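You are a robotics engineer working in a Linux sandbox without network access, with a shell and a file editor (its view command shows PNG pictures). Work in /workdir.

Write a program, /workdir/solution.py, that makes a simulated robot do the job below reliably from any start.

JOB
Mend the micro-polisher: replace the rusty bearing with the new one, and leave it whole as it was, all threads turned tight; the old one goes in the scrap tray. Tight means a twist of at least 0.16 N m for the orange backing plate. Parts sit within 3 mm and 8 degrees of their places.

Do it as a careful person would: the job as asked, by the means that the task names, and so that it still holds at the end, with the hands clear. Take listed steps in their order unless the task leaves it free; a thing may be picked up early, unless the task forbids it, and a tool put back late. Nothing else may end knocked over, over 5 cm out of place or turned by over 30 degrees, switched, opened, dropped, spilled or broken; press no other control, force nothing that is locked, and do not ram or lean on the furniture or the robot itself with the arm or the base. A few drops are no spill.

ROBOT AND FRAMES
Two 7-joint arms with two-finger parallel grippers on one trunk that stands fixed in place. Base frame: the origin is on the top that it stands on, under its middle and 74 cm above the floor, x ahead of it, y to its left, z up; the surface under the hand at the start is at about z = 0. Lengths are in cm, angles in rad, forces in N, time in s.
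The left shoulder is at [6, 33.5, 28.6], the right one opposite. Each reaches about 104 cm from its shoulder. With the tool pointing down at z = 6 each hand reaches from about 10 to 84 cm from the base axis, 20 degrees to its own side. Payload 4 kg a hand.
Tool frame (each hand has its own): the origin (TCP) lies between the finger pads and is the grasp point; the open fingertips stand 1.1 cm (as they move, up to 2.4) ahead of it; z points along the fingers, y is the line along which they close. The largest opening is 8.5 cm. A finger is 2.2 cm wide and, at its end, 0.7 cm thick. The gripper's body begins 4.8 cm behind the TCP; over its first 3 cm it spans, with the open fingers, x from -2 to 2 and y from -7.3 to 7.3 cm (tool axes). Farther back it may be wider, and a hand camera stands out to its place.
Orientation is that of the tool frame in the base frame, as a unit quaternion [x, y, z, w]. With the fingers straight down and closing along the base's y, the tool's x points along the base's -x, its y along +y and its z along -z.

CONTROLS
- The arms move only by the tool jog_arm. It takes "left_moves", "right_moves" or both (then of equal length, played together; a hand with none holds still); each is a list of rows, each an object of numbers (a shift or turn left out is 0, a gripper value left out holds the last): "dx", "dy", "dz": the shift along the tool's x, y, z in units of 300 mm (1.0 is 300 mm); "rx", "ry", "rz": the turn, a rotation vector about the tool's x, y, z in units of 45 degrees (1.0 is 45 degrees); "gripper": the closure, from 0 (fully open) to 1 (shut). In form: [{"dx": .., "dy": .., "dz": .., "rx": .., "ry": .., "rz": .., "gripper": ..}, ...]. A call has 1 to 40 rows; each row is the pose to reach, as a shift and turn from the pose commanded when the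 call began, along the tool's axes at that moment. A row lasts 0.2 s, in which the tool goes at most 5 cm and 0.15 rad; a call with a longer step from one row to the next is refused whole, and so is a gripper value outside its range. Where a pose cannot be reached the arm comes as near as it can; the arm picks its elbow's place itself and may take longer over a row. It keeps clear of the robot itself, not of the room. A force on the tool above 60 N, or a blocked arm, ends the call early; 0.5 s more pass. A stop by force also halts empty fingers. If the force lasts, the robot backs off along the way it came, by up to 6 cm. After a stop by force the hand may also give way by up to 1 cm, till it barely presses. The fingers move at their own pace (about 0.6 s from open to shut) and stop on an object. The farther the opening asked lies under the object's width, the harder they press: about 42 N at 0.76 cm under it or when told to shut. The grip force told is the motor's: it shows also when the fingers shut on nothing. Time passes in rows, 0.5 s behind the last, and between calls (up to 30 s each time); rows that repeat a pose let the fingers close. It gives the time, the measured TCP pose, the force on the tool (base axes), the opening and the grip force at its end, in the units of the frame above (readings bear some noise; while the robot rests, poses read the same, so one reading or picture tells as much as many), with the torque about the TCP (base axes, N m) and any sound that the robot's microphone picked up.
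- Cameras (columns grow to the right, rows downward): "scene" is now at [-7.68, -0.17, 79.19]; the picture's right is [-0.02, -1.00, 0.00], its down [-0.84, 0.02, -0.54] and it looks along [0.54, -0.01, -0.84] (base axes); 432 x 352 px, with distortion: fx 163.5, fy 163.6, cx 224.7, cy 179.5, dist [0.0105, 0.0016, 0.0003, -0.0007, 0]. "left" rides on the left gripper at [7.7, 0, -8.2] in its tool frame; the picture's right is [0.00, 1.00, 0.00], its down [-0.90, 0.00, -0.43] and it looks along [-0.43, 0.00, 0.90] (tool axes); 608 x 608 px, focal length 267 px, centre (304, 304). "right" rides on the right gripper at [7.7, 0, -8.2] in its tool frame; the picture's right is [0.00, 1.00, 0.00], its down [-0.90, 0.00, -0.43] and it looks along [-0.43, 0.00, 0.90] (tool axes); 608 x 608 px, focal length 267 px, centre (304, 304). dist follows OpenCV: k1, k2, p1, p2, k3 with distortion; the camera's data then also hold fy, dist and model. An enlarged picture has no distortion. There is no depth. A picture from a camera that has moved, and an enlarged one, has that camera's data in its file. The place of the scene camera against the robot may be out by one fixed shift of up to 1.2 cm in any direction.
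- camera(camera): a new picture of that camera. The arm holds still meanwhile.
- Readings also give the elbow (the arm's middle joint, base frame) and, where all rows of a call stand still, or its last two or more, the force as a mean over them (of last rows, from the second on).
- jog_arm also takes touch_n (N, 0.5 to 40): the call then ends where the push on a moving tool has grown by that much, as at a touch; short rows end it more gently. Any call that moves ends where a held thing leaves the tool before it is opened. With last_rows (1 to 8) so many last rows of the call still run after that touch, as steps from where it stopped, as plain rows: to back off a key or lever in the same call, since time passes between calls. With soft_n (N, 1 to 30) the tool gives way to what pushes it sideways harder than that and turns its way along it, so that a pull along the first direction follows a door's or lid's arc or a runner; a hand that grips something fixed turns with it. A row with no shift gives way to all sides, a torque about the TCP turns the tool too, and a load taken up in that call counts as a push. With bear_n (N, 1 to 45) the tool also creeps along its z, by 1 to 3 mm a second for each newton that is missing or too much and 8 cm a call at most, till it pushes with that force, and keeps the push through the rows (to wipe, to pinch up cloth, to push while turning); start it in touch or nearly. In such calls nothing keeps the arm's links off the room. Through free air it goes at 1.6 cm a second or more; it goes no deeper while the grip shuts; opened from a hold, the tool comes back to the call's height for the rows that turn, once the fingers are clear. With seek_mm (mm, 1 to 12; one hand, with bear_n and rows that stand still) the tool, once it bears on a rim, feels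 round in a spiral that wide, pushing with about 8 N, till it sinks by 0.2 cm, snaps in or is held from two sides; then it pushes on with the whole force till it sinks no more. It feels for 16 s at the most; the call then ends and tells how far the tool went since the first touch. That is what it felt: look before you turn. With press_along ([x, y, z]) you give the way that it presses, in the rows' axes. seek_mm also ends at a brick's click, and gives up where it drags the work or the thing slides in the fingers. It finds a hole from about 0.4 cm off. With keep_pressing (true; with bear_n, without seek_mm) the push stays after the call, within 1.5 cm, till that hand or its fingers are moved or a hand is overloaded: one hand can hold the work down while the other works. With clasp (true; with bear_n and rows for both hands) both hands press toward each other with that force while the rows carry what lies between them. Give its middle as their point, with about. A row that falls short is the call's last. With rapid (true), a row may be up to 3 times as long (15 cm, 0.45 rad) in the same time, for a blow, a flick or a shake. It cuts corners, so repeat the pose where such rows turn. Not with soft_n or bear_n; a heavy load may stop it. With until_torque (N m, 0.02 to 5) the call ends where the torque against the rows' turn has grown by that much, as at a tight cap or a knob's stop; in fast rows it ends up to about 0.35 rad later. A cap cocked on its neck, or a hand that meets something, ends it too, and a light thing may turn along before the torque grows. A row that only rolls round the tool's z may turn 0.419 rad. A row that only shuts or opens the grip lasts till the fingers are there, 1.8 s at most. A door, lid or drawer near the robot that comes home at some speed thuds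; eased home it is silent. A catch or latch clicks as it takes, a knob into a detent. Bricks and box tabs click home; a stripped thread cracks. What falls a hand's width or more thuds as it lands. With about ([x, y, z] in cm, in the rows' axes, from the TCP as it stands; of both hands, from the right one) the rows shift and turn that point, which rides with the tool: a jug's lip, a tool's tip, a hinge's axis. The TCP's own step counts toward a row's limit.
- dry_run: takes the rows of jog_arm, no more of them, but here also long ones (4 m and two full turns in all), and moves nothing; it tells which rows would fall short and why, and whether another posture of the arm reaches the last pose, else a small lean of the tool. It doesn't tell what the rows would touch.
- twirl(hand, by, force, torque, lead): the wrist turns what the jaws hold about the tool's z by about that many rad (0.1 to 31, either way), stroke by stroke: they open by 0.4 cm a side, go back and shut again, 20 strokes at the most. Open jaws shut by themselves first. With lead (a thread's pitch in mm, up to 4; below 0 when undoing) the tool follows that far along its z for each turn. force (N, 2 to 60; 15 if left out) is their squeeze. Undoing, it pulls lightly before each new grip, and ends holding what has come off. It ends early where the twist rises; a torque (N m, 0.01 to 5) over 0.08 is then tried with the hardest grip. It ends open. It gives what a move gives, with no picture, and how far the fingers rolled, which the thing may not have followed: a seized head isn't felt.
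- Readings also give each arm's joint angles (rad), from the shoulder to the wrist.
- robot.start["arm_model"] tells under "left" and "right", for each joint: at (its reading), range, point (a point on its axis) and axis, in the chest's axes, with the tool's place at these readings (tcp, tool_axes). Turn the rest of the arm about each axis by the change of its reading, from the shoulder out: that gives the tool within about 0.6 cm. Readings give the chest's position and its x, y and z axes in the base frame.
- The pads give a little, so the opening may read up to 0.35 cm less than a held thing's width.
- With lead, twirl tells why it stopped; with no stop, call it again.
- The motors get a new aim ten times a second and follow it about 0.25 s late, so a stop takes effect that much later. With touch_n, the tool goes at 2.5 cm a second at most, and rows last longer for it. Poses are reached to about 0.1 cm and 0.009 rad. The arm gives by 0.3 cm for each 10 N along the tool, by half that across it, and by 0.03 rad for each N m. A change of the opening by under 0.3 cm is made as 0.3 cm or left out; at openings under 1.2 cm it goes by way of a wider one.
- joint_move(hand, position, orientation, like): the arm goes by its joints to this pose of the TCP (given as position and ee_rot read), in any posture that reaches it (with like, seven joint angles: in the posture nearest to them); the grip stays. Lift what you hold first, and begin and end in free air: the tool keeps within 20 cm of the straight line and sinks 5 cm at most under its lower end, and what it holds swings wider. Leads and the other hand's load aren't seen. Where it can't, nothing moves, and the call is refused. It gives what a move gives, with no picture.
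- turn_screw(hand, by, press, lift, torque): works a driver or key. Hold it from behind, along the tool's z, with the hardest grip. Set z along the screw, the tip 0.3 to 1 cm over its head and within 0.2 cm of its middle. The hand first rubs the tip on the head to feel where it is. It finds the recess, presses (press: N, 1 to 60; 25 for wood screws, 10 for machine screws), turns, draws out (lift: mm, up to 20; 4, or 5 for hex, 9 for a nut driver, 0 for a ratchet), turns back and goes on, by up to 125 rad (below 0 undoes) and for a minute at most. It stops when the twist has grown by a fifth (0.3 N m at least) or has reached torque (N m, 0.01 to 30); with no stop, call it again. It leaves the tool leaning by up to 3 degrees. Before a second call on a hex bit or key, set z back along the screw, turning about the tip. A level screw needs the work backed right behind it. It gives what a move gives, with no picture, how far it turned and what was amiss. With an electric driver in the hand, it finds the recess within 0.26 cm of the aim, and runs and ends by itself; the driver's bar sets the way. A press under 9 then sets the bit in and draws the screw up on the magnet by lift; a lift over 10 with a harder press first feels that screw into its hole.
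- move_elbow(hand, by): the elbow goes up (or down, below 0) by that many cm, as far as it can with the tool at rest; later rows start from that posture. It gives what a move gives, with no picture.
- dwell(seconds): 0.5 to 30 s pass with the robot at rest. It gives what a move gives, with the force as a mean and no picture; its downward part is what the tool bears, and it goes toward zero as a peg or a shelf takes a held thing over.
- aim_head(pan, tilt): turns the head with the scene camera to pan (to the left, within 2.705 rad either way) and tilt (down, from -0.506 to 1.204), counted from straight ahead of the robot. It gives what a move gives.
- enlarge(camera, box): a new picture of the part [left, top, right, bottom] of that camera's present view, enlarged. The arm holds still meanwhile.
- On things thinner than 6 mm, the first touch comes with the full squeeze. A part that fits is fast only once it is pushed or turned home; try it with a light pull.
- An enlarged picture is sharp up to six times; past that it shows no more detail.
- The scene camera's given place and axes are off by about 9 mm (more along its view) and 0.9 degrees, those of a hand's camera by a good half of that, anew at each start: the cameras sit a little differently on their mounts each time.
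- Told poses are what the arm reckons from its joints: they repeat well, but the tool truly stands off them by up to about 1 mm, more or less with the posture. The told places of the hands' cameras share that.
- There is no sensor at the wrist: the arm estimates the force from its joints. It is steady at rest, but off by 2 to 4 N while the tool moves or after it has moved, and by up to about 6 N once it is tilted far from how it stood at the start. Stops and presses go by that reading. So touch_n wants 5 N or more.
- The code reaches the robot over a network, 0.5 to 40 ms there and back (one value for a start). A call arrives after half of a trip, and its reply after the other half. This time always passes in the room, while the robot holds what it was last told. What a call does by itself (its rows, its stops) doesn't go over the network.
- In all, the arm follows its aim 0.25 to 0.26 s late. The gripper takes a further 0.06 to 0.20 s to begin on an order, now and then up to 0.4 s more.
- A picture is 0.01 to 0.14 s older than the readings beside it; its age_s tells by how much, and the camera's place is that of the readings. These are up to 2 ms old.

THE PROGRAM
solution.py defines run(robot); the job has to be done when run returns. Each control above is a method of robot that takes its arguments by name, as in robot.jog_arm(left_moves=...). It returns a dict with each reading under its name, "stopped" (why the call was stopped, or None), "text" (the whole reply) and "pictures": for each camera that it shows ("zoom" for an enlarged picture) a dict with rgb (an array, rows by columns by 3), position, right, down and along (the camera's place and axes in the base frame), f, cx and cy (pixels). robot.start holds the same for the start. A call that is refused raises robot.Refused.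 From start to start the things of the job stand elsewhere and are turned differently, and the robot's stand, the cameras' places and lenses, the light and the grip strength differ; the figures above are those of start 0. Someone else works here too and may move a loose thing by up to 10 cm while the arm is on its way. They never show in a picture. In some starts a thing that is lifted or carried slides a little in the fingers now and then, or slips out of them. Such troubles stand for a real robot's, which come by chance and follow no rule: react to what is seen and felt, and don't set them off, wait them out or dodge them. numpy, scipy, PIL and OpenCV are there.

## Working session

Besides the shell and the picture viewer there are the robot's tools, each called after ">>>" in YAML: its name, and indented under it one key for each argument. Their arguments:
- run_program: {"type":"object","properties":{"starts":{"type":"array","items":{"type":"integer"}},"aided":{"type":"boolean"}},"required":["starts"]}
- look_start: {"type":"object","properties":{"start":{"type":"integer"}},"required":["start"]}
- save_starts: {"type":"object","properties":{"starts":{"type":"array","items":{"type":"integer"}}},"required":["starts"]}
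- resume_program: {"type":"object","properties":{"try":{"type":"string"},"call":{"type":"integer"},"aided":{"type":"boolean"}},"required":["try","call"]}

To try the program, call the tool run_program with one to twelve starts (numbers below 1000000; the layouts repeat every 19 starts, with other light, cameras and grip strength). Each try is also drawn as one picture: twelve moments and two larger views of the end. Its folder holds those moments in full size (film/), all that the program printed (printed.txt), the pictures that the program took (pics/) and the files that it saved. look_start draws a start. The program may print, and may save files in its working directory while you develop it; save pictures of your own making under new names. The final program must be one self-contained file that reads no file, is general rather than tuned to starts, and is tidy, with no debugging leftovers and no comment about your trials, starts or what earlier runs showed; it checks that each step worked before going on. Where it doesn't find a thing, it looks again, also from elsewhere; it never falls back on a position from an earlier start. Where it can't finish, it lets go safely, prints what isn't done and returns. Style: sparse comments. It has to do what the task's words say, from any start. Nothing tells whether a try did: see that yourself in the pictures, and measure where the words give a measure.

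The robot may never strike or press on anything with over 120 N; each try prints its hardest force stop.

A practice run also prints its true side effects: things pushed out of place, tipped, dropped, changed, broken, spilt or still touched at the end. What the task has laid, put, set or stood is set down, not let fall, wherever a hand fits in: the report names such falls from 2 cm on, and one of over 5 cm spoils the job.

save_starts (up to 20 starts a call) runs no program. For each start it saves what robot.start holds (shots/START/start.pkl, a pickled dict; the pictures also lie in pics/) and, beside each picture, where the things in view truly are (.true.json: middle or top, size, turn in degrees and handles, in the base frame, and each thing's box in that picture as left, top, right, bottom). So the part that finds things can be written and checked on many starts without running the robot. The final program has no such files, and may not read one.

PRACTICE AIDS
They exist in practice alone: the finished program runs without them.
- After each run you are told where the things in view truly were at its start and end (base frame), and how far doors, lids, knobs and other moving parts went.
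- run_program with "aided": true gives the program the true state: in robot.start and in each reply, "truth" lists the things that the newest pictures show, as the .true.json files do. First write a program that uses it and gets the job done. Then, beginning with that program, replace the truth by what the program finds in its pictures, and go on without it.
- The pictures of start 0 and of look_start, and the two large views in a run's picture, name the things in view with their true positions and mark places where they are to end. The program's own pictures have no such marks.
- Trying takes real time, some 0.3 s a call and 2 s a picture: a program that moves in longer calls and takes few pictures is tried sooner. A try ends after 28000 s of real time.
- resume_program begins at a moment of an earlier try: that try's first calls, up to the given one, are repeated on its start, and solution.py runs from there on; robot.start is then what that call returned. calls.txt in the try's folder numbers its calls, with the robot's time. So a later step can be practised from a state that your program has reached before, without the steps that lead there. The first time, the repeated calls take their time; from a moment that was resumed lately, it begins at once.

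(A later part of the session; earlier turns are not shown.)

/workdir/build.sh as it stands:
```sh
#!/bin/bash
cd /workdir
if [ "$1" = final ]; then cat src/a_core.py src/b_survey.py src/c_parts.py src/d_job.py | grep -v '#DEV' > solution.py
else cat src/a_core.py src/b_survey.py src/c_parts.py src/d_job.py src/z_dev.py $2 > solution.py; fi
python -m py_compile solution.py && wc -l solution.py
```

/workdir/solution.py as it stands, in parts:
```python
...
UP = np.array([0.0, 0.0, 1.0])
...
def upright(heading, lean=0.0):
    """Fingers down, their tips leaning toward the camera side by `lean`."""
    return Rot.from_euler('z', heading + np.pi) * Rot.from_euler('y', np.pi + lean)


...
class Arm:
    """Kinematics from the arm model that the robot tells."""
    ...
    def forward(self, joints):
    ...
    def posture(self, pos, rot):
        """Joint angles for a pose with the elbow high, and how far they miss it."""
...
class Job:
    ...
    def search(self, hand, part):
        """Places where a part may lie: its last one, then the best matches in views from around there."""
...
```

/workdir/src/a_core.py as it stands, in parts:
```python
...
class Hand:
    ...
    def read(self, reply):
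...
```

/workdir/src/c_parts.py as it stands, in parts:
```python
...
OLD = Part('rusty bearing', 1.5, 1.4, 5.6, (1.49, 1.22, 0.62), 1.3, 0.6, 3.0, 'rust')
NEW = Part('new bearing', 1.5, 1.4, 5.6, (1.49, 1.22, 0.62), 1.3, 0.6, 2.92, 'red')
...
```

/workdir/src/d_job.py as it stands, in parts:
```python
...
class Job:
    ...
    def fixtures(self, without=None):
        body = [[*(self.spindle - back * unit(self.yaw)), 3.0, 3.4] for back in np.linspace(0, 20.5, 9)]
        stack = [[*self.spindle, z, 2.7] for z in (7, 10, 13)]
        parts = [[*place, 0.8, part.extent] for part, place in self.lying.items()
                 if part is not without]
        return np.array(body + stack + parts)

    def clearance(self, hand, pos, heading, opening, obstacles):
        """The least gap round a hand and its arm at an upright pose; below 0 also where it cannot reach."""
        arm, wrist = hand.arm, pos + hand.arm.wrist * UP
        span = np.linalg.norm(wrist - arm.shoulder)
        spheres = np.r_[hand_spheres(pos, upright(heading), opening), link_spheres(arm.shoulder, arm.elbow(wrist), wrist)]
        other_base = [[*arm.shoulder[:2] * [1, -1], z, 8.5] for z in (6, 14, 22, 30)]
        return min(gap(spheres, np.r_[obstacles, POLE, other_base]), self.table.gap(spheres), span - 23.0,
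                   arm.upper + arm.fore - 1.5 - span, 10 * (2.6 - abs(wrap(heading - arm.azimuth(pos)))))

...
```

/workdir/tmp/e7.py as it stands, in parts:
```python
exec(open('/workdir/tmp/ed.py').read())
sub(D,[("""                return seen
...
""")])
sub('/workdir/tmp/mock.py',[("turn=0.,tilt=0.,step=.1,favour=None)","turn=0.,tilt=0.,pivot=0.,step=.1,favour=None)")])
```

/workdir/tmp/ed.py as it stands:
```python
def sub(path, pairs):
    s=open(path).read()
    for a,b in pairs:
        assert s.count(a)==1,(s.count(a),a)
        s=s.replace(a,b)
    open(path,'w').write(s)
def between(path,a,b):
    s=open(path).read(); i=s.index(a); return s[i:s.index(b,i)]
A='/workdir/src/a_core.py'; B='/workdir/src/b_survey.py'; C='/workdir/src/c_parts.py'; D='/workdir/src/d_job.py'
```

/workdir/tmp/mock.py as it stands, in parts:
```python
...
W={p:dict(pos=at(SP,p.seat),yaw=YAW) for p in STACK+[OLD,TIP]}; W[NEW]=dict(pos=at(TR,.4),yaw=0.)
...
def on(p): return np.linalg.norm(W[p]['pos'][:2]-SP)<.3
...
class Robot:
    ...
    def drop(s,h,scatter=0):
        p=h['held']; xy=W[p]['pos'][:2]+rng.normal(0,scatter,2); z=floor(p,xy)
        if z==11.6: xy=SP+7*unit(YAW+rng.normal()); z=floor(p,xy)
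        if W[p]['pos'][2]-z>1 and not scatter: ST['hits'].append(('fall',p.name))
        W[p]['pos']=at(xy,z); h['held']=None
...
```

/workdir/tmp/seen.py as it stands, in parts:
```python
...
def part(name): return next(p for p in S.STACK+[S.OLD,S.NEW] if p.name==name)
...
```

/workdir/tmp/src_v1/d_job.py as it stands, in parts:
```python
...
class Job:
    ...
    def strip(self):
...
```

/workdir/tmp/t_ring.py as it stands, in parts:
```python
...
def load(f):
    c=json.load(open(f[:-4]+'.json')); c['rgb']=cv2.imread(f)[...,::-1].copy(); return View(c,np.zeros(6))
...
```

```bash
cd /workdir && python - <<'EOF'
exec(open('/workdir/tmp/ed.py').read())
sub('/workdir/tmp/mock.py',[("        if z==11.6: xy","        if p in (OLD,NEW) and on(p) and W[p]['pos'][2]<10.5: h['held']=None; return\n        if z==11.6: xy")])
EOF
(time (for a in "2 1" "4 2 0.3 0.1" "7 3 0.3 0.2" "12 4 0.2 0.3"; do python tmp/mock.py $a & done; wait)); awk '/=== take off the rusty/,/=== fit the new/' tmp/mock_2_1.log | cut -c1-150 | head -50
```

```text
Stopped: the new bearing could not be brought to its place. Not done: fit the new bearing; fit the bearing cover; fit the dust seal; fit the counterweight; fit the spacer; fit the backing plate; fit the foam pad; leave the rusty bearing in the scrap tray, hands clear.
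4 2 FAIL t 541 calls 372 moves 2 slips 2 []
2 1 OK t 715 calls 469 moves 0 slips 0 [('reach', 'right', array([ 11.5, -10.3,   7. ]), np.float64(1.5)), ('reach', 'right', array([ 11.5, -10.2,   4.4]), np.float64(2.0)), ('reach', 'right', array([ 11.5, -10.2,   2.9]), np.float64(2.3)), ('reach', 'right', array([ 11.5, -10.2,   2.9]), np.float64(2.3))]
Stopped: the new bearing could not be brought to its place. Not done: fit the new bearing; fit the bearing cover; fit the dust seal; fit the counterweight; fit the spacer; fit the backing plate; fit the foam pad; leave the rusty bearing in the scrap tray, hands clear.
7 3 FAIL t 605 calls 432 moves 0 slips 5 [('reach', 'right', array([ 25. , -20. ,   6.6]), np.float64(1.8)), ('reach', 'right', array([ 25., -20.,   4.]), np.float64(2.4)), ('reach', 'right', array([ 25., -20.,   3.]), np.float64(2.5)), ('reach', 'right', array([ 25., -20.,   3.]), np.float64(2.5))]
12 4 OK t 843 calls 579 moves 1 slips 6 []
# === take off the rusty bearing
 213 l 329 n3 -> [43.88  7.39  7.57] h0.91 j7 0.84 el [33 25 60] F[0. 0. 0.] T0.00 op 2.40/0 
 214 l 331 n5 -> [43.88  7.39  7.57] h0.91 j7 0.84 el [33 25 60] F[ 0.  0. 26.] T0.00 op 2.40/0 
 215 l 332 n5 -> [43.88  7.39  7.57] h0.91 j7 0.84 el [33 25 60] F[ 0.   0.  39.7] T0.00 op 2.40/0 
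 216 r 334 n4 -> [29. 13. 20.] h-0.67 j7 -1.76 el [ 16 -13  64] F[0. 0. 0.] T0.00 op 5.88/0  | z7.57 F40
# route 4.000 [4.  3.7 3.4 3.1]
 217 r 335 n4 -> [38.76  0.99 20.  ] h-0.67 j7 -1.45 el [ 20 -19  66] F[0. 0. 0.] T0.00 op 5.88/0  | z7.57 F40
 218 r 336 n2 -> [38.76  0.99 15.1 ] h-0.67 j7 -1.45 el [ 21 -17  65] F[0. 0. 0.] T0.00 op 5.88/0  | z7.57 F40
# mark spindle [38.77  0.93 11.6 ] yaw 0.0 tilt 0.0 sc 0.60
# inspect rusty bearing [38.76  0.91  6.97] yaw -128.1 tilt 0.0 sc 0.60
 220 r 337 grip 4.6 -> [38.76  0.99 15.1 ] h-0.67 j7 -1.45 el [ 21 -17  65] F[0. 0. 0.] T0.00 op 4.60/0  | z7.57 F40
 221 r 337 n1 -> [38.77  0.93 16.08] h-0.67 j7 -1.45 el [ 21 -18  65] F[0. 0. 0.] T0.00 op 4.60/0  | z7.57 F40
 222 r 341 n15 touch=9 -> [38.77  0.93  8.68] h-0.67 j7 -1.45 el [ 24 -15  62] F[0. 0. 0.] T0.00 op 4.60/0  | z7.57 F40
 223 r 342 n1 -> [38.77  0.93  8.58] h-0.67 j7 -1.45 el [ 24 -15  62] F[0. 0. 0.] T0.00 op 4.60/0  | z7.57 F40
 224 r 342 grip 0.0 -> [38.77  0.93  8.58] h-0.67 j7 -1.45 el [ 24 -15  62] F[0. 0. 0.] T0.00 op 3.00/30  | z7.57 F40
 225 l 344 n3 -> [43.88  7.39  7.57] h0.91 j7 0.84 el [33 25 60] F[ 0.   0.  39.7] T0.00 op 2.40/0 
 226 r 348 n18 -> [38.77  0.93  9.68] h-0.67 j7 -1.45 el [ 23 -15  63] F[0. 0. 0.] T0.00 op 3.00/30  | z7.57 F40
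 227 r 352 n18 -> [38.77  0.93 10.78] h-0.67 j7 -1.45 el [ 23 -16  63] F[0. 0. 0.] T0.00 op 3.00/30  | z7.57 F40
 228 r 353 grip 4.3 -> [38.77  0.93 10.78] h-0.67 j7 -1.45 el [ 23 -16  63] F[0. 0. 0.] T0.00 op 4.30/0  | z7.57 F40
 229 r 353 n1 -> [38.77  0.93 10.28] h-0.67 j7 -1.45 el [ 23 -16  63] F[0. 0. 0.] T0.00 op 4.30/0  | z7.57 F40
 230 r 354 grip 0.0 -> [38.77  0.93 10.28] h-0.67 j7 -1.45 el [ 23 -16  63] F[0. 0. 0.] T0.00 op 3.00/30  | z7.57 F40
 231 r 358 n18 -> [38.77  0.93 11.38] h-0.67 j7 -1.45 el [ 23 -16  63] F[0. 0. 0.] T0.00 op 3.00/30  | z7.57 F40
 232 r 362 n18 -> [38.77  0.93 12.48] h-0.67 j7 -1.45 el [ 22 -17  64] F[0. 0. 0.] T0.00 op 3.00/30  | z7.57 F40
 233 r 367 n18 -> [38.77  0.93 13.58] h-0.67 j7 -1.45 el [ 22 -17  64] F[0. 0. 0.] T0.00 op 3.00/30  | z7.57 F40
 234 r 371 n18 -> [38.77  0.93 14.68] h-0.67 j7 -1.45 el [ 21 -17  64] F[0. 0. 0.] T0.00 op 3.00/30  | z7.57 F40
 235 r 372 n6 -> [38.77  0.93 15.88] h-0.67 j7 -1.45 el [ 21 -18  65] F[0. 0. 0.] T0.00 op 3.00/30  | z7.57 F40
 236 r 374 n6 -> [38.77  0.93 17.08] h-0.67 j7 -1.45 el [ 21 -18  65] F[0. 0. 0.] T0.00 op 3.00/30  | z7.57 F40
 237 r 375 n1 -> [38.77  0.93 20.  ] h-0.67 j7 -1.45 el [ 20 -19  66] F[0. 0. 0.] T0.00 op 3.00/30  | z7.57 F40
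# route 4.000 [4.  3.7 3.4 3.1]
 238 r 376 n6 -> [19.57 -5.23 20.  ] h-0.79 j7 -1.90 el [  9 -28  70] F[0. 0. 0.] T0.00 op 3.00/30  | z7.57 F40
# scrap [19.57 -5.23] [ 11.5  -10.25] 0.800 None
 240 r 378 n4 -> [19.57 -5.23  6.98] h-0.79 j7 -1.89 el [ 14 -17  67] F[0. 0. 0.] T0.00 op 3.00/30  | z7.57 F40
 241 r 379 n3 -> [ 11.5  -10.25   6.98] h-0.79 j7 2.84 el [ 36 -20  55] F[0. 0. 0.] T0.00 op 3.00/30  | z7.57 F40
 242 r 381 n6 touch=9 -> [ 11.5  -10.25   4.38] h-0.79 j7 2.72 el [ 39 -17  49] F[0. 0. 0.] T0.00 op 3.00/30  | z7.57 F40
 243 r 383 n10 touch=5 -> [ 11.5  -10.25   2.93] h-0.79 j7 2.67 el [ 40 -16  46] F[0. 0. 0.] T0.00 op 3.00/30  | z7.57 F40
 244 r 384 grip 4.6 -> [ 11.5  -10.25   2.93] h-0.79 j7 2.67 el [ 40 -16  46] F[0. 0. 0.] T0.00 op 4.60/0  | z7.57 F40
 245 r 385 n2 -> [ 11.5  -10.25   6.98] h-0.79 j7 2.84 el [ 36 -20  55] F[0. 0. 0.] T0.00 op 4.60/0  | z7.57 F40
 246 r 386 n1 -> [ 11.5  -10.25   7.4 ] h-0.79 j7 2.86 el [ 35 -20  56] F[0. 0. 0.] T0.00 op 4.60/0  | z7.57 F40
# sight rusty bearing [ 11.5  -10.25   1.8 ] yaw 0.0 tilt 0.0 sc 0.60
# === fit the new bearing
real	1m42.417s
user	3m11.996s
sys	0m0.654s
```

```bash
cd /workdir && awk '/=== fit the new/,/TROUBLE/' tmp/mock_4_2.log | sed 's/el \[[^]]*\] //' | cut -c1-130 | head -90; echo ------; awk '/=== fit the new/,/TROUBLE/' tmp/mock_7_3.log | grep '^#' | cut -c1-130 | head -60
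```

```text
# === fit the new bearing
# take new bearing [66.5 -7. ]
 288 r 437 grip 4.9 -> [49.    2.    6.58] h0.47 j7 -0.19 F[0. 0. 0.] T0.00 op 4.92/0  | z7.57 F40
 289 r 438 n4 -> [49.  2. 20.] h0.47 j7 -0.19 F[0. 0. 0.] T0.00 op 4.92/0  | z7.57 F40
# route 2.995 [2.99 2.69 2.39 2.09]
 290 r 439 n5 -> [66.5 -7.  20. ] h0.52 j7 0.14 F[0. 0. 0.] T0.00 op 4.92/0  | z7.57 F40
 291 r 441 n4 -> [66.5 -7.   7.4] h0.52 j7 0.14 F[0. 0. 0.] T0.00 op 4.92/0  | z7.57 F40
# sight new bearing [66.46 -7.05  1.8 ] yaw 0.0 tilt 0.0 sc 0.60
# MOCK move new bearing
 293 r 443 n8 touch=9 -> [66.46 -7.05  3.48] h0.52 j7 0.14 F[0. 0. 0.] T0.00 op 4.92/0  | z7.57 F40
 294 r 443 n1 -> [66.46 -7.05  3.38] h0.52 j7 0.14 F[0. 0. 0.] T0.00 op 4.92/0  | z7.57 F40
 295 r 444 grip 0.0 -> [66.46 -7.05  3.38] h0.52 j7 0.14 F[0. 0. 0.] T0.00 op 0.00/0  | z7.57 F40
 296 r 445 n3 -> [66.46 -7.05  3.38] h0.52 j7 0.14 F[0. 0. 0.] T0.00 op 0.00/0  | z7.57 F40
 297 r 446 grip 4.5 -> [66.46 -7.05  3.38] h0.52 j7 0.14 F[0. 0. 0.] T0.00 op 4.52/0  | z7.57 F40
 298 r 447 n2 -> [66.46 -7.05  7.4 ] h0.52 j7 0.14 F[0. 0. 0.] T0.00 op 4.52/0  | z7.57 F40
 299 r 448 grip 4.9 -> [66.46 -7.05  7.4 ] h0.52 j7 0.14 F[0. 0. 0.] T0.00 op 4.92/0  | z7.57 F40
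 300 r 449 n4 -> [66.46 -7.05 20.  ] h0.52 j7 0.14 F[0. 0. 0.] T0.00 op 4.92/0  | z7.57 F40
 301 r 451 n4 -> [66.46 -7.05  7.4 ] h0.52 j7 0.14 F[0. 0. 0.] T0.00 op 4.92/0  | z7.57 F40
# sight new bearing [67.86 -6.36  1.8 ] yaw 0.0 tilt 0.0 sc 0.22
 303 r 452 n4 -> [66.46 -7.05 20.  ] h0.52 j7 0.14 F[0. 0. 0.] T0.00 op 4.92/0  | z7.57 F40
# search new bearing [ 75.94 -10.24   1.4 ] yaw 0.0 tilt 0.0 sc 0.60
# search new bearing [ 75.98 -10.25   1.4 ] yaw 0.0 tilt 0.0 sc 0.60
 305 r 456 n15 -> [66.46 -7.05 20.  ] h2.62 j7 2.23 F[0. 0. 0.] T0.00 op 4.92/0  | z7.57 F40
# search new bearing [ 75.91 -10.25   1.4 ] yaw 0.0 tilt 0.0 sc 0.60
# search new bearing [ 75.98 -10.24   1.4 ] yaw 0.0 tilt 0.0 sc 0.60
# route 4.000 [4.  3.7 3.4 3.1]
 307 r 458 n8 -> [ 58.07 -12.49  20.  ] h1.57 j7 1.22 F[0. 0. 0.] T0.00 op 4.92/0  | z7.57 F40
# search new bearing [ 65.35 -24.13   1.4 ] yaw 0.0 tilt 0.0 sc 0.22
# search new bearing [ 62.67 -22.13   1.4 ] yaw 0.0 tilt 0.0 sc 0.23
# route 0.764 [ 0.76  0.46  0.16 -0.14]
 309 r 459 n4 -> [ 71.9  -15.44  20.  ] h1.57 j7 1.33 F[0. 0. 0.] T0.00 op 4.92/0  | z7.57 F40
# search new bearing [ 75.95 -10.27   1.4 ] yaw 0.0 tilt 0.0 sc 0.60
# search new bearing [ 75.91 -10.2    1.4 ] yaw 0.0 tilt 0.0 sc 0.60
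# route 3.926 [1.46 3.63 3.25 2.4 ]
 311 r 461 n8 -> [ 40.28 -16.31  20.  ] h0.47 j7 0.04 F[0. 0. 0.] T0.00 op 4.92/0  | z7.57 F40
 312 r 463 n7 -> [61.02  1.34 20.  ] h-0.00 j7 -0.54 F[0. 0. 0.] T0.00 op 4.92/0  | z7.57 F40
# search new bearing [51.4  -6.86  1.4 ] yaw 0.0 tilt 0.0 sc 0.27
# search new bearing [66.63  0.15  1.4 ] yaw 0.0 tilt 0.0 sc 0.16
# route 4.000 [4.  3.7 3.4 3.1]
 314 r 464 n4 -> [48.2   1.11 20.  ] h-0.00 j7 -0.66 F[0. 0. 0.] T0.00 op 4.92/0  | z7.57 F40
# search new bearing [53.2   0.27  1.4 ] yaw 0.0 tilt 0.0 sc 0.17
# search new bearing [57.94 -6.64  1.4 ] yaw 0.0 tilt 0.0 sc 0.28
# route 4.000 [4.  3.7 3.4 3.1]
 316 r 466 n8 -> [ 58.3  -25.31  20.  ] h-0.00 j7 -0.12 F[0. 0. 0.] T0.00 op 4.92/0  | z7.57 F40
# search new bearing [ 61.36 -21.52   1.4 ] yaw 0.0 tilt 0.0 sc 0.25
# search new bearing [ 64.75 -15.41   1.4 ] yaw 0.0 tilt 0.0 sc 0.30
# route 4.000 [4.  3.7 3.4 3.1]
 318 r 468 n6 -> [ 64.75 -15.41  20.  ] h0.79 j7 0.52 F[0. 0. 0.] T0.00 op 4.92/0  | z7.57 F40
 319 r 469 n4 -> [ 64.75 -15.41   7.4 ] h0.79 j7 0.52 F[0. 0. 0.] T0.00 op 4.92/0  | z7.57 F40
# sight new bearing [ 63.56 -17.     1.4 ] yaw 0.0 tilt 0.0 sc 0.22
 321 r 471 n8 -> [ 63.6  -15.75  37.2 ] h0.79 j7 0.51 F[0. 0. 0.] T0.00 op 4.92/0  | z7.57 F40
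 322 r 472 grip 8.5 -> [ 63.6  -15.75  37.2 ] h0.79 j7 0.51 F[0. 0. 0.] T0.00 op 8.50/0  | z7.57 F40
 323 r 475 swing -> [ 48. -35.  58.] h-0.00 j7 0.17 F[0. 0. 0.] T0.00 op 8.50/0  | z7.57 F40
 324 l 478 n10 -> [ 33.37 -11.86  10.04] h2.57 j7 -1.85 F[0. 0. 0.] T0.00 op 2.40/0 
 325 l 480 n7 -> [ 33.37 -11.86  38.  ] h2.57 j7 -2.45 F[0. 0. 0.] T0.00 op 2.40/0 
 326 l 481 grip 8.5 -> [ 33.37 -11.86  38.  ] h2.57 j7 -2.45 F[0. 0. 0.] T0.00 op 8.50/0 
 327 l 484 swing -> [48. 35. 58.] h-0.00 j7 -0.13 F[0. 0. 0.] T0.00 op 8.50/0 
# take new bearing [66.46 -7.05]
 328 r 485 grip 4.9 -> [ 48. -35.  58.] h-0.00 j7 0.17 F[0. 0. 0.] T0.00 op 4.92/0 
 329 r 488 swing -> [62.4  -8.8  35.26] h0.52 j7 0.14 F[0. 0. 0.] T0.00 op 4.92/0 
 330 r 489 n4 -> [66.46 -7.05 20.  ] h0.52 j7 0.14 F[0. 0. 0.] T0.00 op 4.92/0 
 331 r 490 n4 -> [66.46 -7.05  7.4 ] h0.52 j7 0.14 F[0. 0. 0.] T0.00 op 4.92/0 
# sight new bearing [68.59 -5.28  1.8 ] yaw 0.0 tilt 0.0 sc 0.21
 333 r 491 n4 -> [66.46 -7.05 20.  ] h0.52 j7 0.14 F[0. 0. 0.] T0.00 op 4.92/0 
# search new bearing [ 75.96 -10.23   1.4 ] yaw 0.0 tilt 0.0 sc 0.60
# search new bearing [ 76.   -10.24   1.4 ] yaw 0.0 tilt 0.0 sc 0.60
 335 r 495 n15 -> [66.46 -7.05 20.  ] h2.62 j7 2.23 F[0. 0. 0.] T0.00 op 4.92/0 
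# search new bearing [ 75.98 -10.27   1.4 ] yaw 0.0 tilt 0.0 sc 0.60
# search new bearing [ 75.96 -10.25   1.4 ] yaw 0.0 tilt 0.0 sc 0.60
 337 r 497 n8 -> [ 58.07 -12.49  20.  ] h1.57 j7 1.22 F[0. 0. 0.] T0.00 op 4.92/0 
# search new bearing [ 50.35 -11.28   1.4 ] yaw 0.0 tilt 0.0 sc 0.31
 339 r 501 n17 -> [ 50.35 -11.28  20.  ] h-0.79 j7 -1.22 F[0. 0. 0.] T0.00 op 4.92/0 
 340 r 502 n4 -> [ 50.35 -11.28   7.4 ] h-0.79 j7 -1.21 F[0. 0. 0.] T0.00 op 4.92/0 
# sight new bearing [ 51.91 -12.39   1.4 ] yaw 0.0 tilt 0.0 sc 0.15
# search new bearing [ 71.07 -17.51   1.4 ] yaw 0.0 tilt 0.0 sc 0.26
 342 r 504 n4 -> [ 50.35 -11.28  20.  ] h-0.79 j7 -1.22 F[0. 0. 0.] T0.00 op 4.92/0 
 343 r 505 n5 -> [ 50.35 -11.28  38.  ] h-0.79 j7 -1.22 F[0. 0. 0.] T0.00 op 4.92/0 
 344 r 508 swing -> [ 65.87 -17.04  34.28] h-0.79 j7 -1.03 F[0. 0. 0.] T0.00 op 4.92/0 
 345 r 509 n4 -> [ 71.9  -15.44  20.  ] h-0.79 j7 -1.03 F[0. 0. 0.] T0.00 op 4.92/0 
# search new bearing [ 76.01 -10.23   1.4 ] yaw 0.0 tilt 0.0 sc 0.60
# search new bearing [ 75.93 -10.26   1.4 ] yaw 0.0 tilt 0.0 sc 0.60
 347 r 511 n6 -> [61.02  1.34 20.  ] h0.00 j7 -0.54 F[0. 0. 0.] T0.00 op 4.92/0 
# search new bearing [73.94  2.98  1.4 ] yaw 0.0 tilt 0.0 sc 0.14
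# search new bearing [49.39 -3.08  1.4 ] yaw 0.0 tilt 0.0 sc 0.26
 349 r 512 n4 -> [48.2   1.11 20.  ] h-0.00 j7 -0.66 F[0. 0. 0.] T0.00 op 4.92/0 
# search new bearing [ 35.85 -10.63   1.4 ] yaw 0.0 tilt 0.0 sc 0.24
# search new bearing [58.13 -0.48  1.4 ] yaw 0.0 tilt 0.0 sc 0.24
 351 r 514 n8 -> [ 58.3  -25.31  20.  ] h-0.00 j7 -0.12 F[0. 0. 0.] T0.00 op 4.92/0 
# search new bearing [ 51.99 -31.22   1.4 ] yaw 0.0 tilt 0.0 sc 0.20
# search new bearing [ 51.   -26.51   1.4 ] yaw 0.0 tilt 0.0 sc 0.13
------
# === fit the new bearing
# take new bearing [61.6 -6.5]
# route 4.000 [4.  3.7 3.4 3.1]
# sight new bearing [61.59 -6.53  1.8 ] yaw 0.0 tilt 0.0 sc 0.60
# route 4.000 [4.  3.7 3.4 3.1]
# MOCK slip new bearing
# mark spindle [ 37.18 -11.54  11.6 ] yaw 0.0 tilt 0.0 sc 0.60
# take new bearing [ 36.11 -12.57]
# mark spindle [ 37.18 -11.6   11.6 ] yaw 0.0 tilt 0.0 sc 0.60
# inspect new bearing [ 36.84 -11.14  11.52] yaw -34.3 tilt 0.0 sc 0.23
# askew new bearing [ 36.56 -12.14  11.9 ] yaw -34.3 tilt 0.0 sc 0.22
# mark spindle [ 37.22 -11.56  11.6 ] yaw 0.0 tilt 0.0 sc 0.60
# inspect new bearing [ 37.22 -11.56   9.9 ] yaw -34.3 tilt 0.0 sc 0.24
# askew new bearing [ 37.22 -11.27  11.9 ] yaw -34.3 tilt 0.0 sc 0.19
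# search new bearing [ 32.55 -10.55   1.4 ] yaw 0.0 tilt 0.0 sc 0.60
# search new bearing [ 32.6  -10.51   1.4 ] yaw 0.0 tilt 0.0 sc 0.60
# search new bearing [ 32.6  -10.54   1.4 ] yaw 0.0 tilt 0.0 sc 0.60
# search new bearing [ 32.56 -10.51   1.4 ] yaw 0.0 tilt 0.0 sc 0.60
# route 3.262 [3.19 1.75 2.66 2.36]
# search new bearing [ 32.55 -10.51   1.4 ] yaw 0.0 tilt 0.0 sc 0.60
# search new bearing [ 32.58 -10.56   1.4 ] yaw 0.0 tilt 0.0 sc 0.60
# route 3.137 [3.14 1.75 2.54 2.24]
# search new bearing [ 32.56 -10.54   1.4 ] yaw 0.0 tilt 0.0 sc 0.60
# search new bearing [ 32.61 -10.46   1.4 ] yaw 0.0 tilt 0.0 sc 0.60
# route 4.000 [3.46 3.7  3.4  3.1 ]
# search new bearing [ 32.56 -10.54   1.4 ] yaw 0.0 tilt 0.0 sc 0.60
# search new bearing [ 32.49 -10.53   1.4 ] yaw 0.0 tilt 0.0 sc 0.60
# route 4.000 [4.  3.7 3.4 3.1]
# search new bearing [41.04 13.41  1.4 ] yaw 0.0 tilt 0.0 sc 0.32
# route 4.000 [4.  3.7 3.4 3.1]
# sight new bearing [40.31 13.61  1.4 ] yaw 0.0 tilt 0.0 sc 0.11
# search new bearing [46.91 -4.35  1.4 ] yaw 0.0 tilt 0.0 sc 0.25
# route 3.800 [2.55 3.5  3.2  2.9 ]
# search new bearing [ 34.54 -19.36   1.4 ] yaw 0.0 tilt 0.0 sc 0.19
# search new bearing [ 25.08 -33.43   1.4 ] yaw 0.0 tilt 0.0 sc 0.26
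# route 4.000 [4.  3.7 3.4 3.1]
# search new bearing [ 61.85 -30.72   1.4 ] yaw 0.0 tilt 0.0 sc 0.17
# search new bearing [ 42.81 -27.62   1.4 ] yaw 0.0 tilt 0.0 sc 0.26
# take new bearing [ 36.11 -12.57]
# search new bearing [ 32.58 -10.57   1.4 ] yaw 0.0 tilt 0.0 sc 0.60
# search new bearing [ 32.59 -10.54   1.4 ] yaw 0.0 tilt 0.0 sc 0.60
# search new bearing [ 32.61 -10.53   1.4 ] yaw 0.0 tilt 0.0 sc 0.60
# search new bearing [ 32.58 -10.53   1.4 ] yaw 0.0 tilt 0.0 sc 0.60
# search new bearing [ 32.61 -10.53   1.4 ] yaw 0.0 tilt 0.0 sc 0.60
# search new bearing [ 32.55 -10.53   1.4 ] yaw 0.0 tilt 0.0 sc 0.60
# search new bearing [ 32.55 -10.53   1.4 ] yaw 0.0 tilt 0.0 sc 0.60
# search new bearing [ 32.56 -10.53   1.4 ] yaw 0.0 tilt 0.0 sc 0.60
# search new bearing [ 32.62 -10.55   1.4 ] yaw 0.0 tilt 0.0 sc 0.60
# search new bearing [ 32.56 -10.54   1.4 ] yaw 0.0 tilt 0.0 sc 0.60
# search new bearing [ 32.58 -10.57   1.4 ] yaw 0.0 tilt 0.0 sc 0.60
# search new bearing [ 32.54 -10.54   1.4 ] yaw 0.0 tilt 0.0 sc 0.60
# search new bearing [43.77 -7.2   1.4 ] yaw 0.0 tilt 0.0 sc 0.27
# search new bearing [33.23 -6.28  1.4 ] yaw 0.0 tilt 0.0 sc 0.31
# search new bearing [18.29  6.74  1.4 ] yaw 0.0 tilt 0.0 sc 0.30
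# search new bearing [ 23.94 -16.63   1.4 ] yaw 0.0 tilt 0.0 sc 0.24
# search new bearing [ 16.64 -43.55   1.4 ] yaw 0.0 tilt 0.0 sc 0.29
# search new bearing [ 22.93 -24.4    1.4 ] yaw 0.0 tilt 0.0 sc 0.22
# search new bearing [ 61.76 -17.09   1.4 ] yaw 0.0 tilt 0.0 sc 0.31
# sight new bearing [ 61.68 -15.54   1.4 ] yaw 0.0 tilt 0.0 sc 0.16
# search new bearing [ 58.17 -28.64   1.4 ] yaw 0.0 tilt 0.0 sc 0.20
```

```bash
cd /workdir && python - <<'EOF'
exec(open('/workdir/tmp/ed.py').read())
sub(D,[("""        stack = [[*self.spindle, z, 2.7] for z in (7, 10, 13)]
        parts = [[*place, 0.8, part.extent] for part, place in self.lying.items()
                 if part is not without]
""","""        stack = [[*self.spindle, part.top - part.height / 2, part.extent] for part in self.fitted]
        parts = [[*place, 0.8, part.extent] for part, place in self.lying.items() if part is not without]
""")])
EOF
./build.sh dev; (time (for a in "7 3 0.3 0.2" "4 5 0.1 0.1"; do python tmp/mock.py $a & done; wait))
```

```text
1429 solution.py
4 5 OK t 830 calls 572 moves 2 slips 3 []
7 3 OK t 1043 calls 749 moves 4 slips 5 [('reach', 'right', array([ 28. , -22. ,   6.6]), np.float64(0.8)), ('reach', 'right', array([ 28. , -22. ,   6.1]), np.float64(0.9)), ('reach', 'right', array([ 28., -22.,   4.]), np.float64(1.3)), ('reach', 'right', array([ 28. , -22. ,   2.5]), np.float64(1.5))]
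real	1m4.047s
user	1m51.413s
sys	0m0.250s
```

```bash
cd /workdir && cat > tmp/t_span.py <<'EOF'
import pickle
exec(open('/workdir/solution.py').read())
st=pickle.load(open('shots/2/start.pkl','rb')); a=Arm(st,'right')
print(a.range, a.upper,a.fore,a.wrist,a.shoulder)
for j4 in (a.range[3,1],a.range[3,1]-.12):
    j=a.zero.copy(); j[3]=j4; p=a.forward(j)[2]; print(j4,np.linalg.norm(p[5]-p[1]))
for pos,h in (((11.5,-10.25,2.9),-.79),((25,-20,3),0.),((28,-22,2.5),0.)):
    j,m=a.posture(np.array(pos),upright(h)); print(pos,j,m,np.linalg.norm(np.array(pos)+a.wrist*UP-a.shoulder))
EOF
python tmp/t_span.py; grep -h "^ *[0-9]* [lr] " runs/02[3-7]*/log.txt | python -c "
import sys,re,numpy as np
best=[]
for l in sys.stdin:
    m=re.search(r'^ *\d+ ([lr]) .*-> \[([^\]]*)\]',l)
    if not m: continue
    p=np.array(m.group(2).split(),float); s=np.array([6,33.5 if m.group(1)=='l' else -33.5])
    if p[2]<8: best.append((round(float(np.linalg.norm(p[:2]-s)),1),l[:150].strip()))
best.sort()
for b in best[:6]: print(b)
"
```

```text
[[-3.05  3.05]
 [-2.2   2.2 ]
 [-3.05  3.05]
 [ 0.03  2.53]
 [-3.05  3.05]
 [-2.04  2.04]
 [-3.05  3.05]] 42.0839391766978 31.44084527989437 30.950234247939385 [  6.01 -33.53  28.56]
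2.53073 24.040886734643166
2.41073 27.79935297930044
(11.5, -10.25, 2.9) [ 0.5   1.17 -1.42  2.41  1.34  1.18  2.67] 2.2858368155686404 24.493584015540538
(25, -20, 3) [-0.24  1.17 -1.43  2.41  1.33  1.19 -2.09] 2.535839400930328 23.927825868137933
(28, -22, 2.5) [-0.36  1.15 -1.38  2.41  1.38  1.14 -1.96] 1.516055642477774 25.302366223892804
(23.0, '287 l 532 n12 touch=7 -> [25.22 20.85  6.9 ] h2.14 j7 1.41 el [29 38 64] F[1.1 1.1 2.8] T0.11 op 2.35/0 row 10 (left hand): TOUCH by as much as was a')
(23.0, '288 l 533 n5 touch=7 -> [25.25 20.87  6.91] h2.14 j7 1.41 el [29 38 64] F[1.7 1.4 3.1] T0.08 op 2.35/0 row 3 (left hand): TOUCH by as much as was as')
(23.0, '289 l 534 n3 -> [25.17 20.86  6.92] h2.14 j7 1.41 el [29 38 64] F[1.8 1.  1.9] T0.07 op 2.35/0')
(23.0, '290 l 536 n5 -> [25.26 20.89  6.86] h2.14 j7 1.41 el [29 38 63] F[ 4.1  0.4 15.9] T0.03 op 2.48/4')
(23.0, '295 l 545 n3 -> [25.26 20.9   6.85] h2.15 j7 1.41 el [29 38 63] F[ 3.7  0.4 17.1] T0.02 op 2.48/4')
(23.0, '71 l 133 n3 -> [25.37 21.01  6.91] h2.14 j7 1.36 el [29 37 64] F[ 2.1 -0.2 -0.3] T-0.05 op 2.40/0')
```

```bash
cd /workdir && sed -i 's/self.table.gap(spheres), span - 23.0,/self.table.gap(spheres), span - 24.0,/' src/d_job.py && ./build.sh dev && (time (for a in "2 1" "7 1"; do python tmp/mock.py $a & done; wait)); grep -h "plan merit\|^# plan" tmp/mock_2_1.log tmp/mock_7_1.log | tail -12
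```

```text
1429 solution.py
2 1 OK t 767 calls 503 moves 0 slips 0 []
7 1 OK t 754 calls 500 moves 0 slips 0 [('reach', 'right', array([ 28., -21.,   4.]), np.float64(1.0)), ('reach', 'right', array([ 28. , -21. ,   2.5]), np.float64(1.2)), ('reach', 'right', array([ 28. , -21. ,   2.5]), np.float64(1.2))]
# plan left holds (0.45, 0.0) flaw 0.00 room 11.2 heading -0.666
# plan merit 9.993 ['rusty bearing']
# plan right holds (0.45, 0.0) flaw 0.00 room -6.5 heading -0.666
# plan merit -70.820 []
# plan left holds (0.45, 0.0) flaw 0.00 room 11.2 heading -0.666
# plan merit 9.993 ['rusty bearing']
# plan left holds (0.45, 0.0) flaw 0.01 room 12.7 heading 0.702
# plan merit 12.035 ['rusty bearing']
# plan right holds (0.45, 0.0) flaw 0.00 room 4.1 heading -1.648
# plan merit 6.127 []
# plan left holds (0.45, 0.0) flaw 0.01 room 12.7 heading 0.702
# plan merit 12.035 ['rusty bearing']
real	0m44.871s
user	1m21.494s
sys	0m0.248s
```

>>> run_program:
  starts: [40,44,42,45]

```text
start 40: the program ran to its end; ended at 810 s after 486 calls; force stops 3, the hardest at 72 N; side effects: none; picture: runs/028_start40/film.png
truly, at the start (base frame, cm): micro-polisher middle [44.6, 8.1, 5.8], turned -128.0 degrees; new bearing middle [18.4, 6.2, 1.1], turned -163.0 degrees; bearing cover middle [38.5, 0.4, 6.8], turned -128.0 degrees; blue dust seal middle [38.5, 0.4, 8.0], turned -128.0 degrees; brass counterweight middle [38.2, 0.0, 9.0], turned -128.0 degrees; white spacer middle [38.5, 0.4, 10.0], turned -128.0 degrees; orange backing plate middle [38.5, 0.4, 11.9], turned -128.0 degrees; yellow foam pad middle [38.5, 0.4, 14.2], turned -128.0 degrees; scrap tray top [12.2, -10.3, 0.4], turned 176.0 degrees; polisher leaflet middle [41.2, -28.2, 13.3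], turned -180.0 degrees; garage door section middle [28.9, -57.6, 42.7], turned to -0.0 degrees (shut 0.0, open 95.0)
truly, at the end (base frame, cm): micro-polisher middle [44.8, 8.0, 5.8], turned -128.0 degrees; new bearing middle [38.7, 0.3, 6.3], turned -172.0 degrees; bearing cover middle [38.8, 0.3, 6.8], turned -137.0 degrees; blue dust seal middle [38.7, 0.3, 8.0], turned -141.0 degrees; brass counterweight middle [38.3, 0.0, 9.0], turned -135.0 degrees; white spacer middle [38.7, 0.3, 10.0], turned 173.0 degrees; orange backing plate middle [30.1, -9.0, 1.3], turned 176.0 degrees; yellow foam pad middle [46.0, -8.0, 1.0], turned -136.0 degrees; rusty bearing middle [30.1, 10.0, 0.7], turned -128.0 degrees; scrap tray top [12.2, -10.3, 0.4], turned 176.0 degrees; garage door section middle [28.9, -57.6, 42.7], turned to -0.0 degrees (shut 0.0, open 95.0)
truly, parts that move: garage door section turns from 0 (shut) to 95 (open) degrees: -0 at the start, -0 to -0 on the way, -0 at the end
Stopped: the spacer could not be brought to its place. Not done: fit the spacer; fit the backing plate; fit the foam pad; leave the rusty bearing in the scrap tray, hands clear.

start 44: the program ran to its end; ended at 603 s after 352 calls; force stops 0; side effects: none; picture: runs/028_start44/film.png
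truly, at the start (base frame, cm): micro-polisher middle [33.4, -2.2, 5.8], turned 10.0 degrees; new bearing middle [58.0, -5.0, 1.1], turned 13.0 degrees; bearing cover middle [43.1, -0.5, 6.8], turned 10.0 degrees; blue dust seal middle [43.1, -0.5, 8.0], turned 10.0 degrees; brass counterweight middle [43.6, -0.4, 9.0], turned 10.0 degrees; white spacer middle [43.1, -0.5, 10.0], turned 10.0 degrees; orange backing plate middle [43.1, -0.5, 11.9], turned 10.0 degrees; yellow foam pad middle [43.1, -0.5, 14.2], turned 10.0 degrees; scrap tray top [68.4, 8.4, 0.4], turned -3.0 degrees; polisher leaflet middle [48.4, 31.2, 13.3], turned 2.0 degrees; teal parts tray middle [58.0, -5.0, 0.6], turned 13.0 degrees
truly, at the end (base frame, cm): micro-polisher middle [33.6, -2.0, 5.8], turned 11.0 degrees; new bearing middle [43.2, -0.2, 6.3], turned -5.0 degrees; bearing cover middle [23.6, 19.8, 0.7], turned 9.0 degrees; blue dust seal middle [54.0, 6.0, 0.5], turned 10.0 degrees; brass counterweight middle [55.1, 14.8, 0.6], turned 10.0 degrees; white spacer middle [36.0, 13.1, 0.5], turned 9.0 degrees; orange backing plate middle [45.9, 10.0, 1.3], turned -44.0 degrees; yellow foam pad middle [43.0, -11.9, 1.0], turned 10.0 degrees; rusty bearing middle [68.4, 8.7, 1.1], turned 28.0 degrees; scrap tray top [68.4, 8.4, 0.4], turned -3.0 degrees; garage door section middle [51.1, 57.6, 42.7], turned to -0.0 degrees (shut 0.0, open 95.0); garage door section middle [51.0, 58.3, 88.5], turned to -0.0 degrees (shut 0.0, open 95.0)
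truly, parts that move: garage door section turns from 0 (shut) to 95 (open) degrees: -0 at the start, -0 to -0 on the way, -0 at the end; garage door section turns from 0 (shut) to 95 (open) degrees: -0 at the start, -0 to -0 on the way, -0 at the end; garage door section turns from 0 (shut) to 95 (open) degrees: 0 at the start, 0 to 0 on the way, -0 at the end; garage door section turns from 0 (shut) to 95 (open) degrees: -0 at the start, -0 to -0 on the way, -0 at the end
Stopped: the left hand could not get to its place (stopped in row 5 (left hand): the arm was blocked (upper arm on something outside); the commanded pose is now the measured one). Not done: fit the bearing cover; fit the dust seal; fit the counterweight; fit the spacer; fit the backing plate; fit the foam pad; leave the rusty bearing in the scrap tray, hands clear.

start 42: the program ran to its end; ended at 1040 s after 630 calls; force stops 0; side effects: none; picture: runs/028_start42/film.png
truly, at the start (base frame, cm): micro-polisher middle [31.6, -11.2, 5.8], turned -33.0 degrees; new bearing middle [66.9, -7.2, 1.1], turned -31.0 degrees; bearing cover middle [39.9, -16.5, 6.8], turned -33.0 degrees; blue dust seal middle [39.9, -16.5, 8.0], turned -33.0 degrees; brass counterweight middle [40.3, -16.8, 9.0], turned -33.0 degrees; orange backing plate middle [39.9, -16.5, 11.9], turned -33.0 degrees; yellow foam pad middle [39.9, -16.5, 14.2], turned -33.0 degrees; scrap tray top [68.8, 6.8, 0.4], turned 1.0 degrees; scrap tray middle [68.8, 6.8, 1.2], turned 1.0 degrees; teal parts tray middle [66.9, -7.2, 0.6], turned -31.0 degrees; polisher leaflet middle [42.5, 28.7, 13.3], turned -1.0 degrees
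truly, at the end (base frame, cm): micro-polisher middle [31.8, -11.7, 5.8], turned -34.0 degrees; bearing cover middle [40.0, -17.2, 6.8], turned -34.0 degrees; brass counterweight middle [40.4, -17.4, 9.0], turned -33.0 degrees; orange backing plate middle [40.0, -17.1, 11.9], turned 35.0 degrees; yellow foam pad middle [40.0, -17.1, 14.2], turned -21.0 degrees; rusty bearing middle [69.0, 7.1, 1.1], turned -33.0 degrees; scrap tray top [68.8, 6.8, 0.4], turned 1.0 degrees; garage door section middle [51.1, 57.6, 42.7], turned to -0.0 degrees (shut 0.0, open 95.0)
truly, parts that move: garage door section turns from 0 (shut) to 95 (open) degrees: -0 at the start, -0 to -0 on the way, -0 at the end

start 45: the program ran to its end; ended at 996 s after 606 calls; force stops 0; side effects: none; picture: runs/028_start45/film.png
truly, at the start (base frame, cm): micro-polisher middle [29.0, -5.5, 5.8], turned -34.0 degrees; new bearing middle [61.6, -6.4, 1.1], turned -2.0 degrees; bearing cover middle [37.2, -11.0, 6.8], turned -34.0 degrees; blue dust seal middle [37.2, -11.0, 8.0], turned -34.0 degrees; brass counterweight middle [37.6, -11.2, 9.0], turned -34.0 degrees; white spacer middle [37.2, -11.0, 10.0], turned -34.0 degrees; orange backing plate middle [37.2, -11.0, 11.9], turned -34.0 degrees; yellow foam pad middle [37.2, -11.0, 14.2], turned -34.0 degrees; scrap tray top [65.0, 6.6, 0.4], turned 5.0 degrees; polisher leaflet middle [48.0, 28.1, 13.3], turned 0.0 degrees; scrap tray middle [65.0, 6.6, 1.2], turned 5.0 degrees; teal parts tray middle [61.6, -6.4, 0.6], turned -2.0 degrees
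truly, at the end (base frame, cm): micro-polisher middle [29.2, -6.0, 5.8], turned -34.0 degrees; bearing cover middle [37.2, -11.5, 6.8], turned -35.0 degrees; brass counterweight middle [37.7, -11.8, 9.0], turned -34.0 degrees; orange backing plate middle [37.3, -11.5, 11.9], turned 32.0 degrees; yellow foam pad middle [37.3, -11.5, 14.2], turned -36.0 degrees; rusty bearing middle [65.4, 6.9, 1.1], turned -33.0 degrees; scrap tray top [65.0, 6.6, 0.4], turned 5.0 degrees; garage door section middle [51.1, 57.6, 42.7], turned to -0.0 degrees (shut 0.0, open 95.0)
truly, parts that move: garage door section turns from 0 (shut) to 95 (open) degrees: -0 at the start, -0 to -0 on the way, -0 at the end
```

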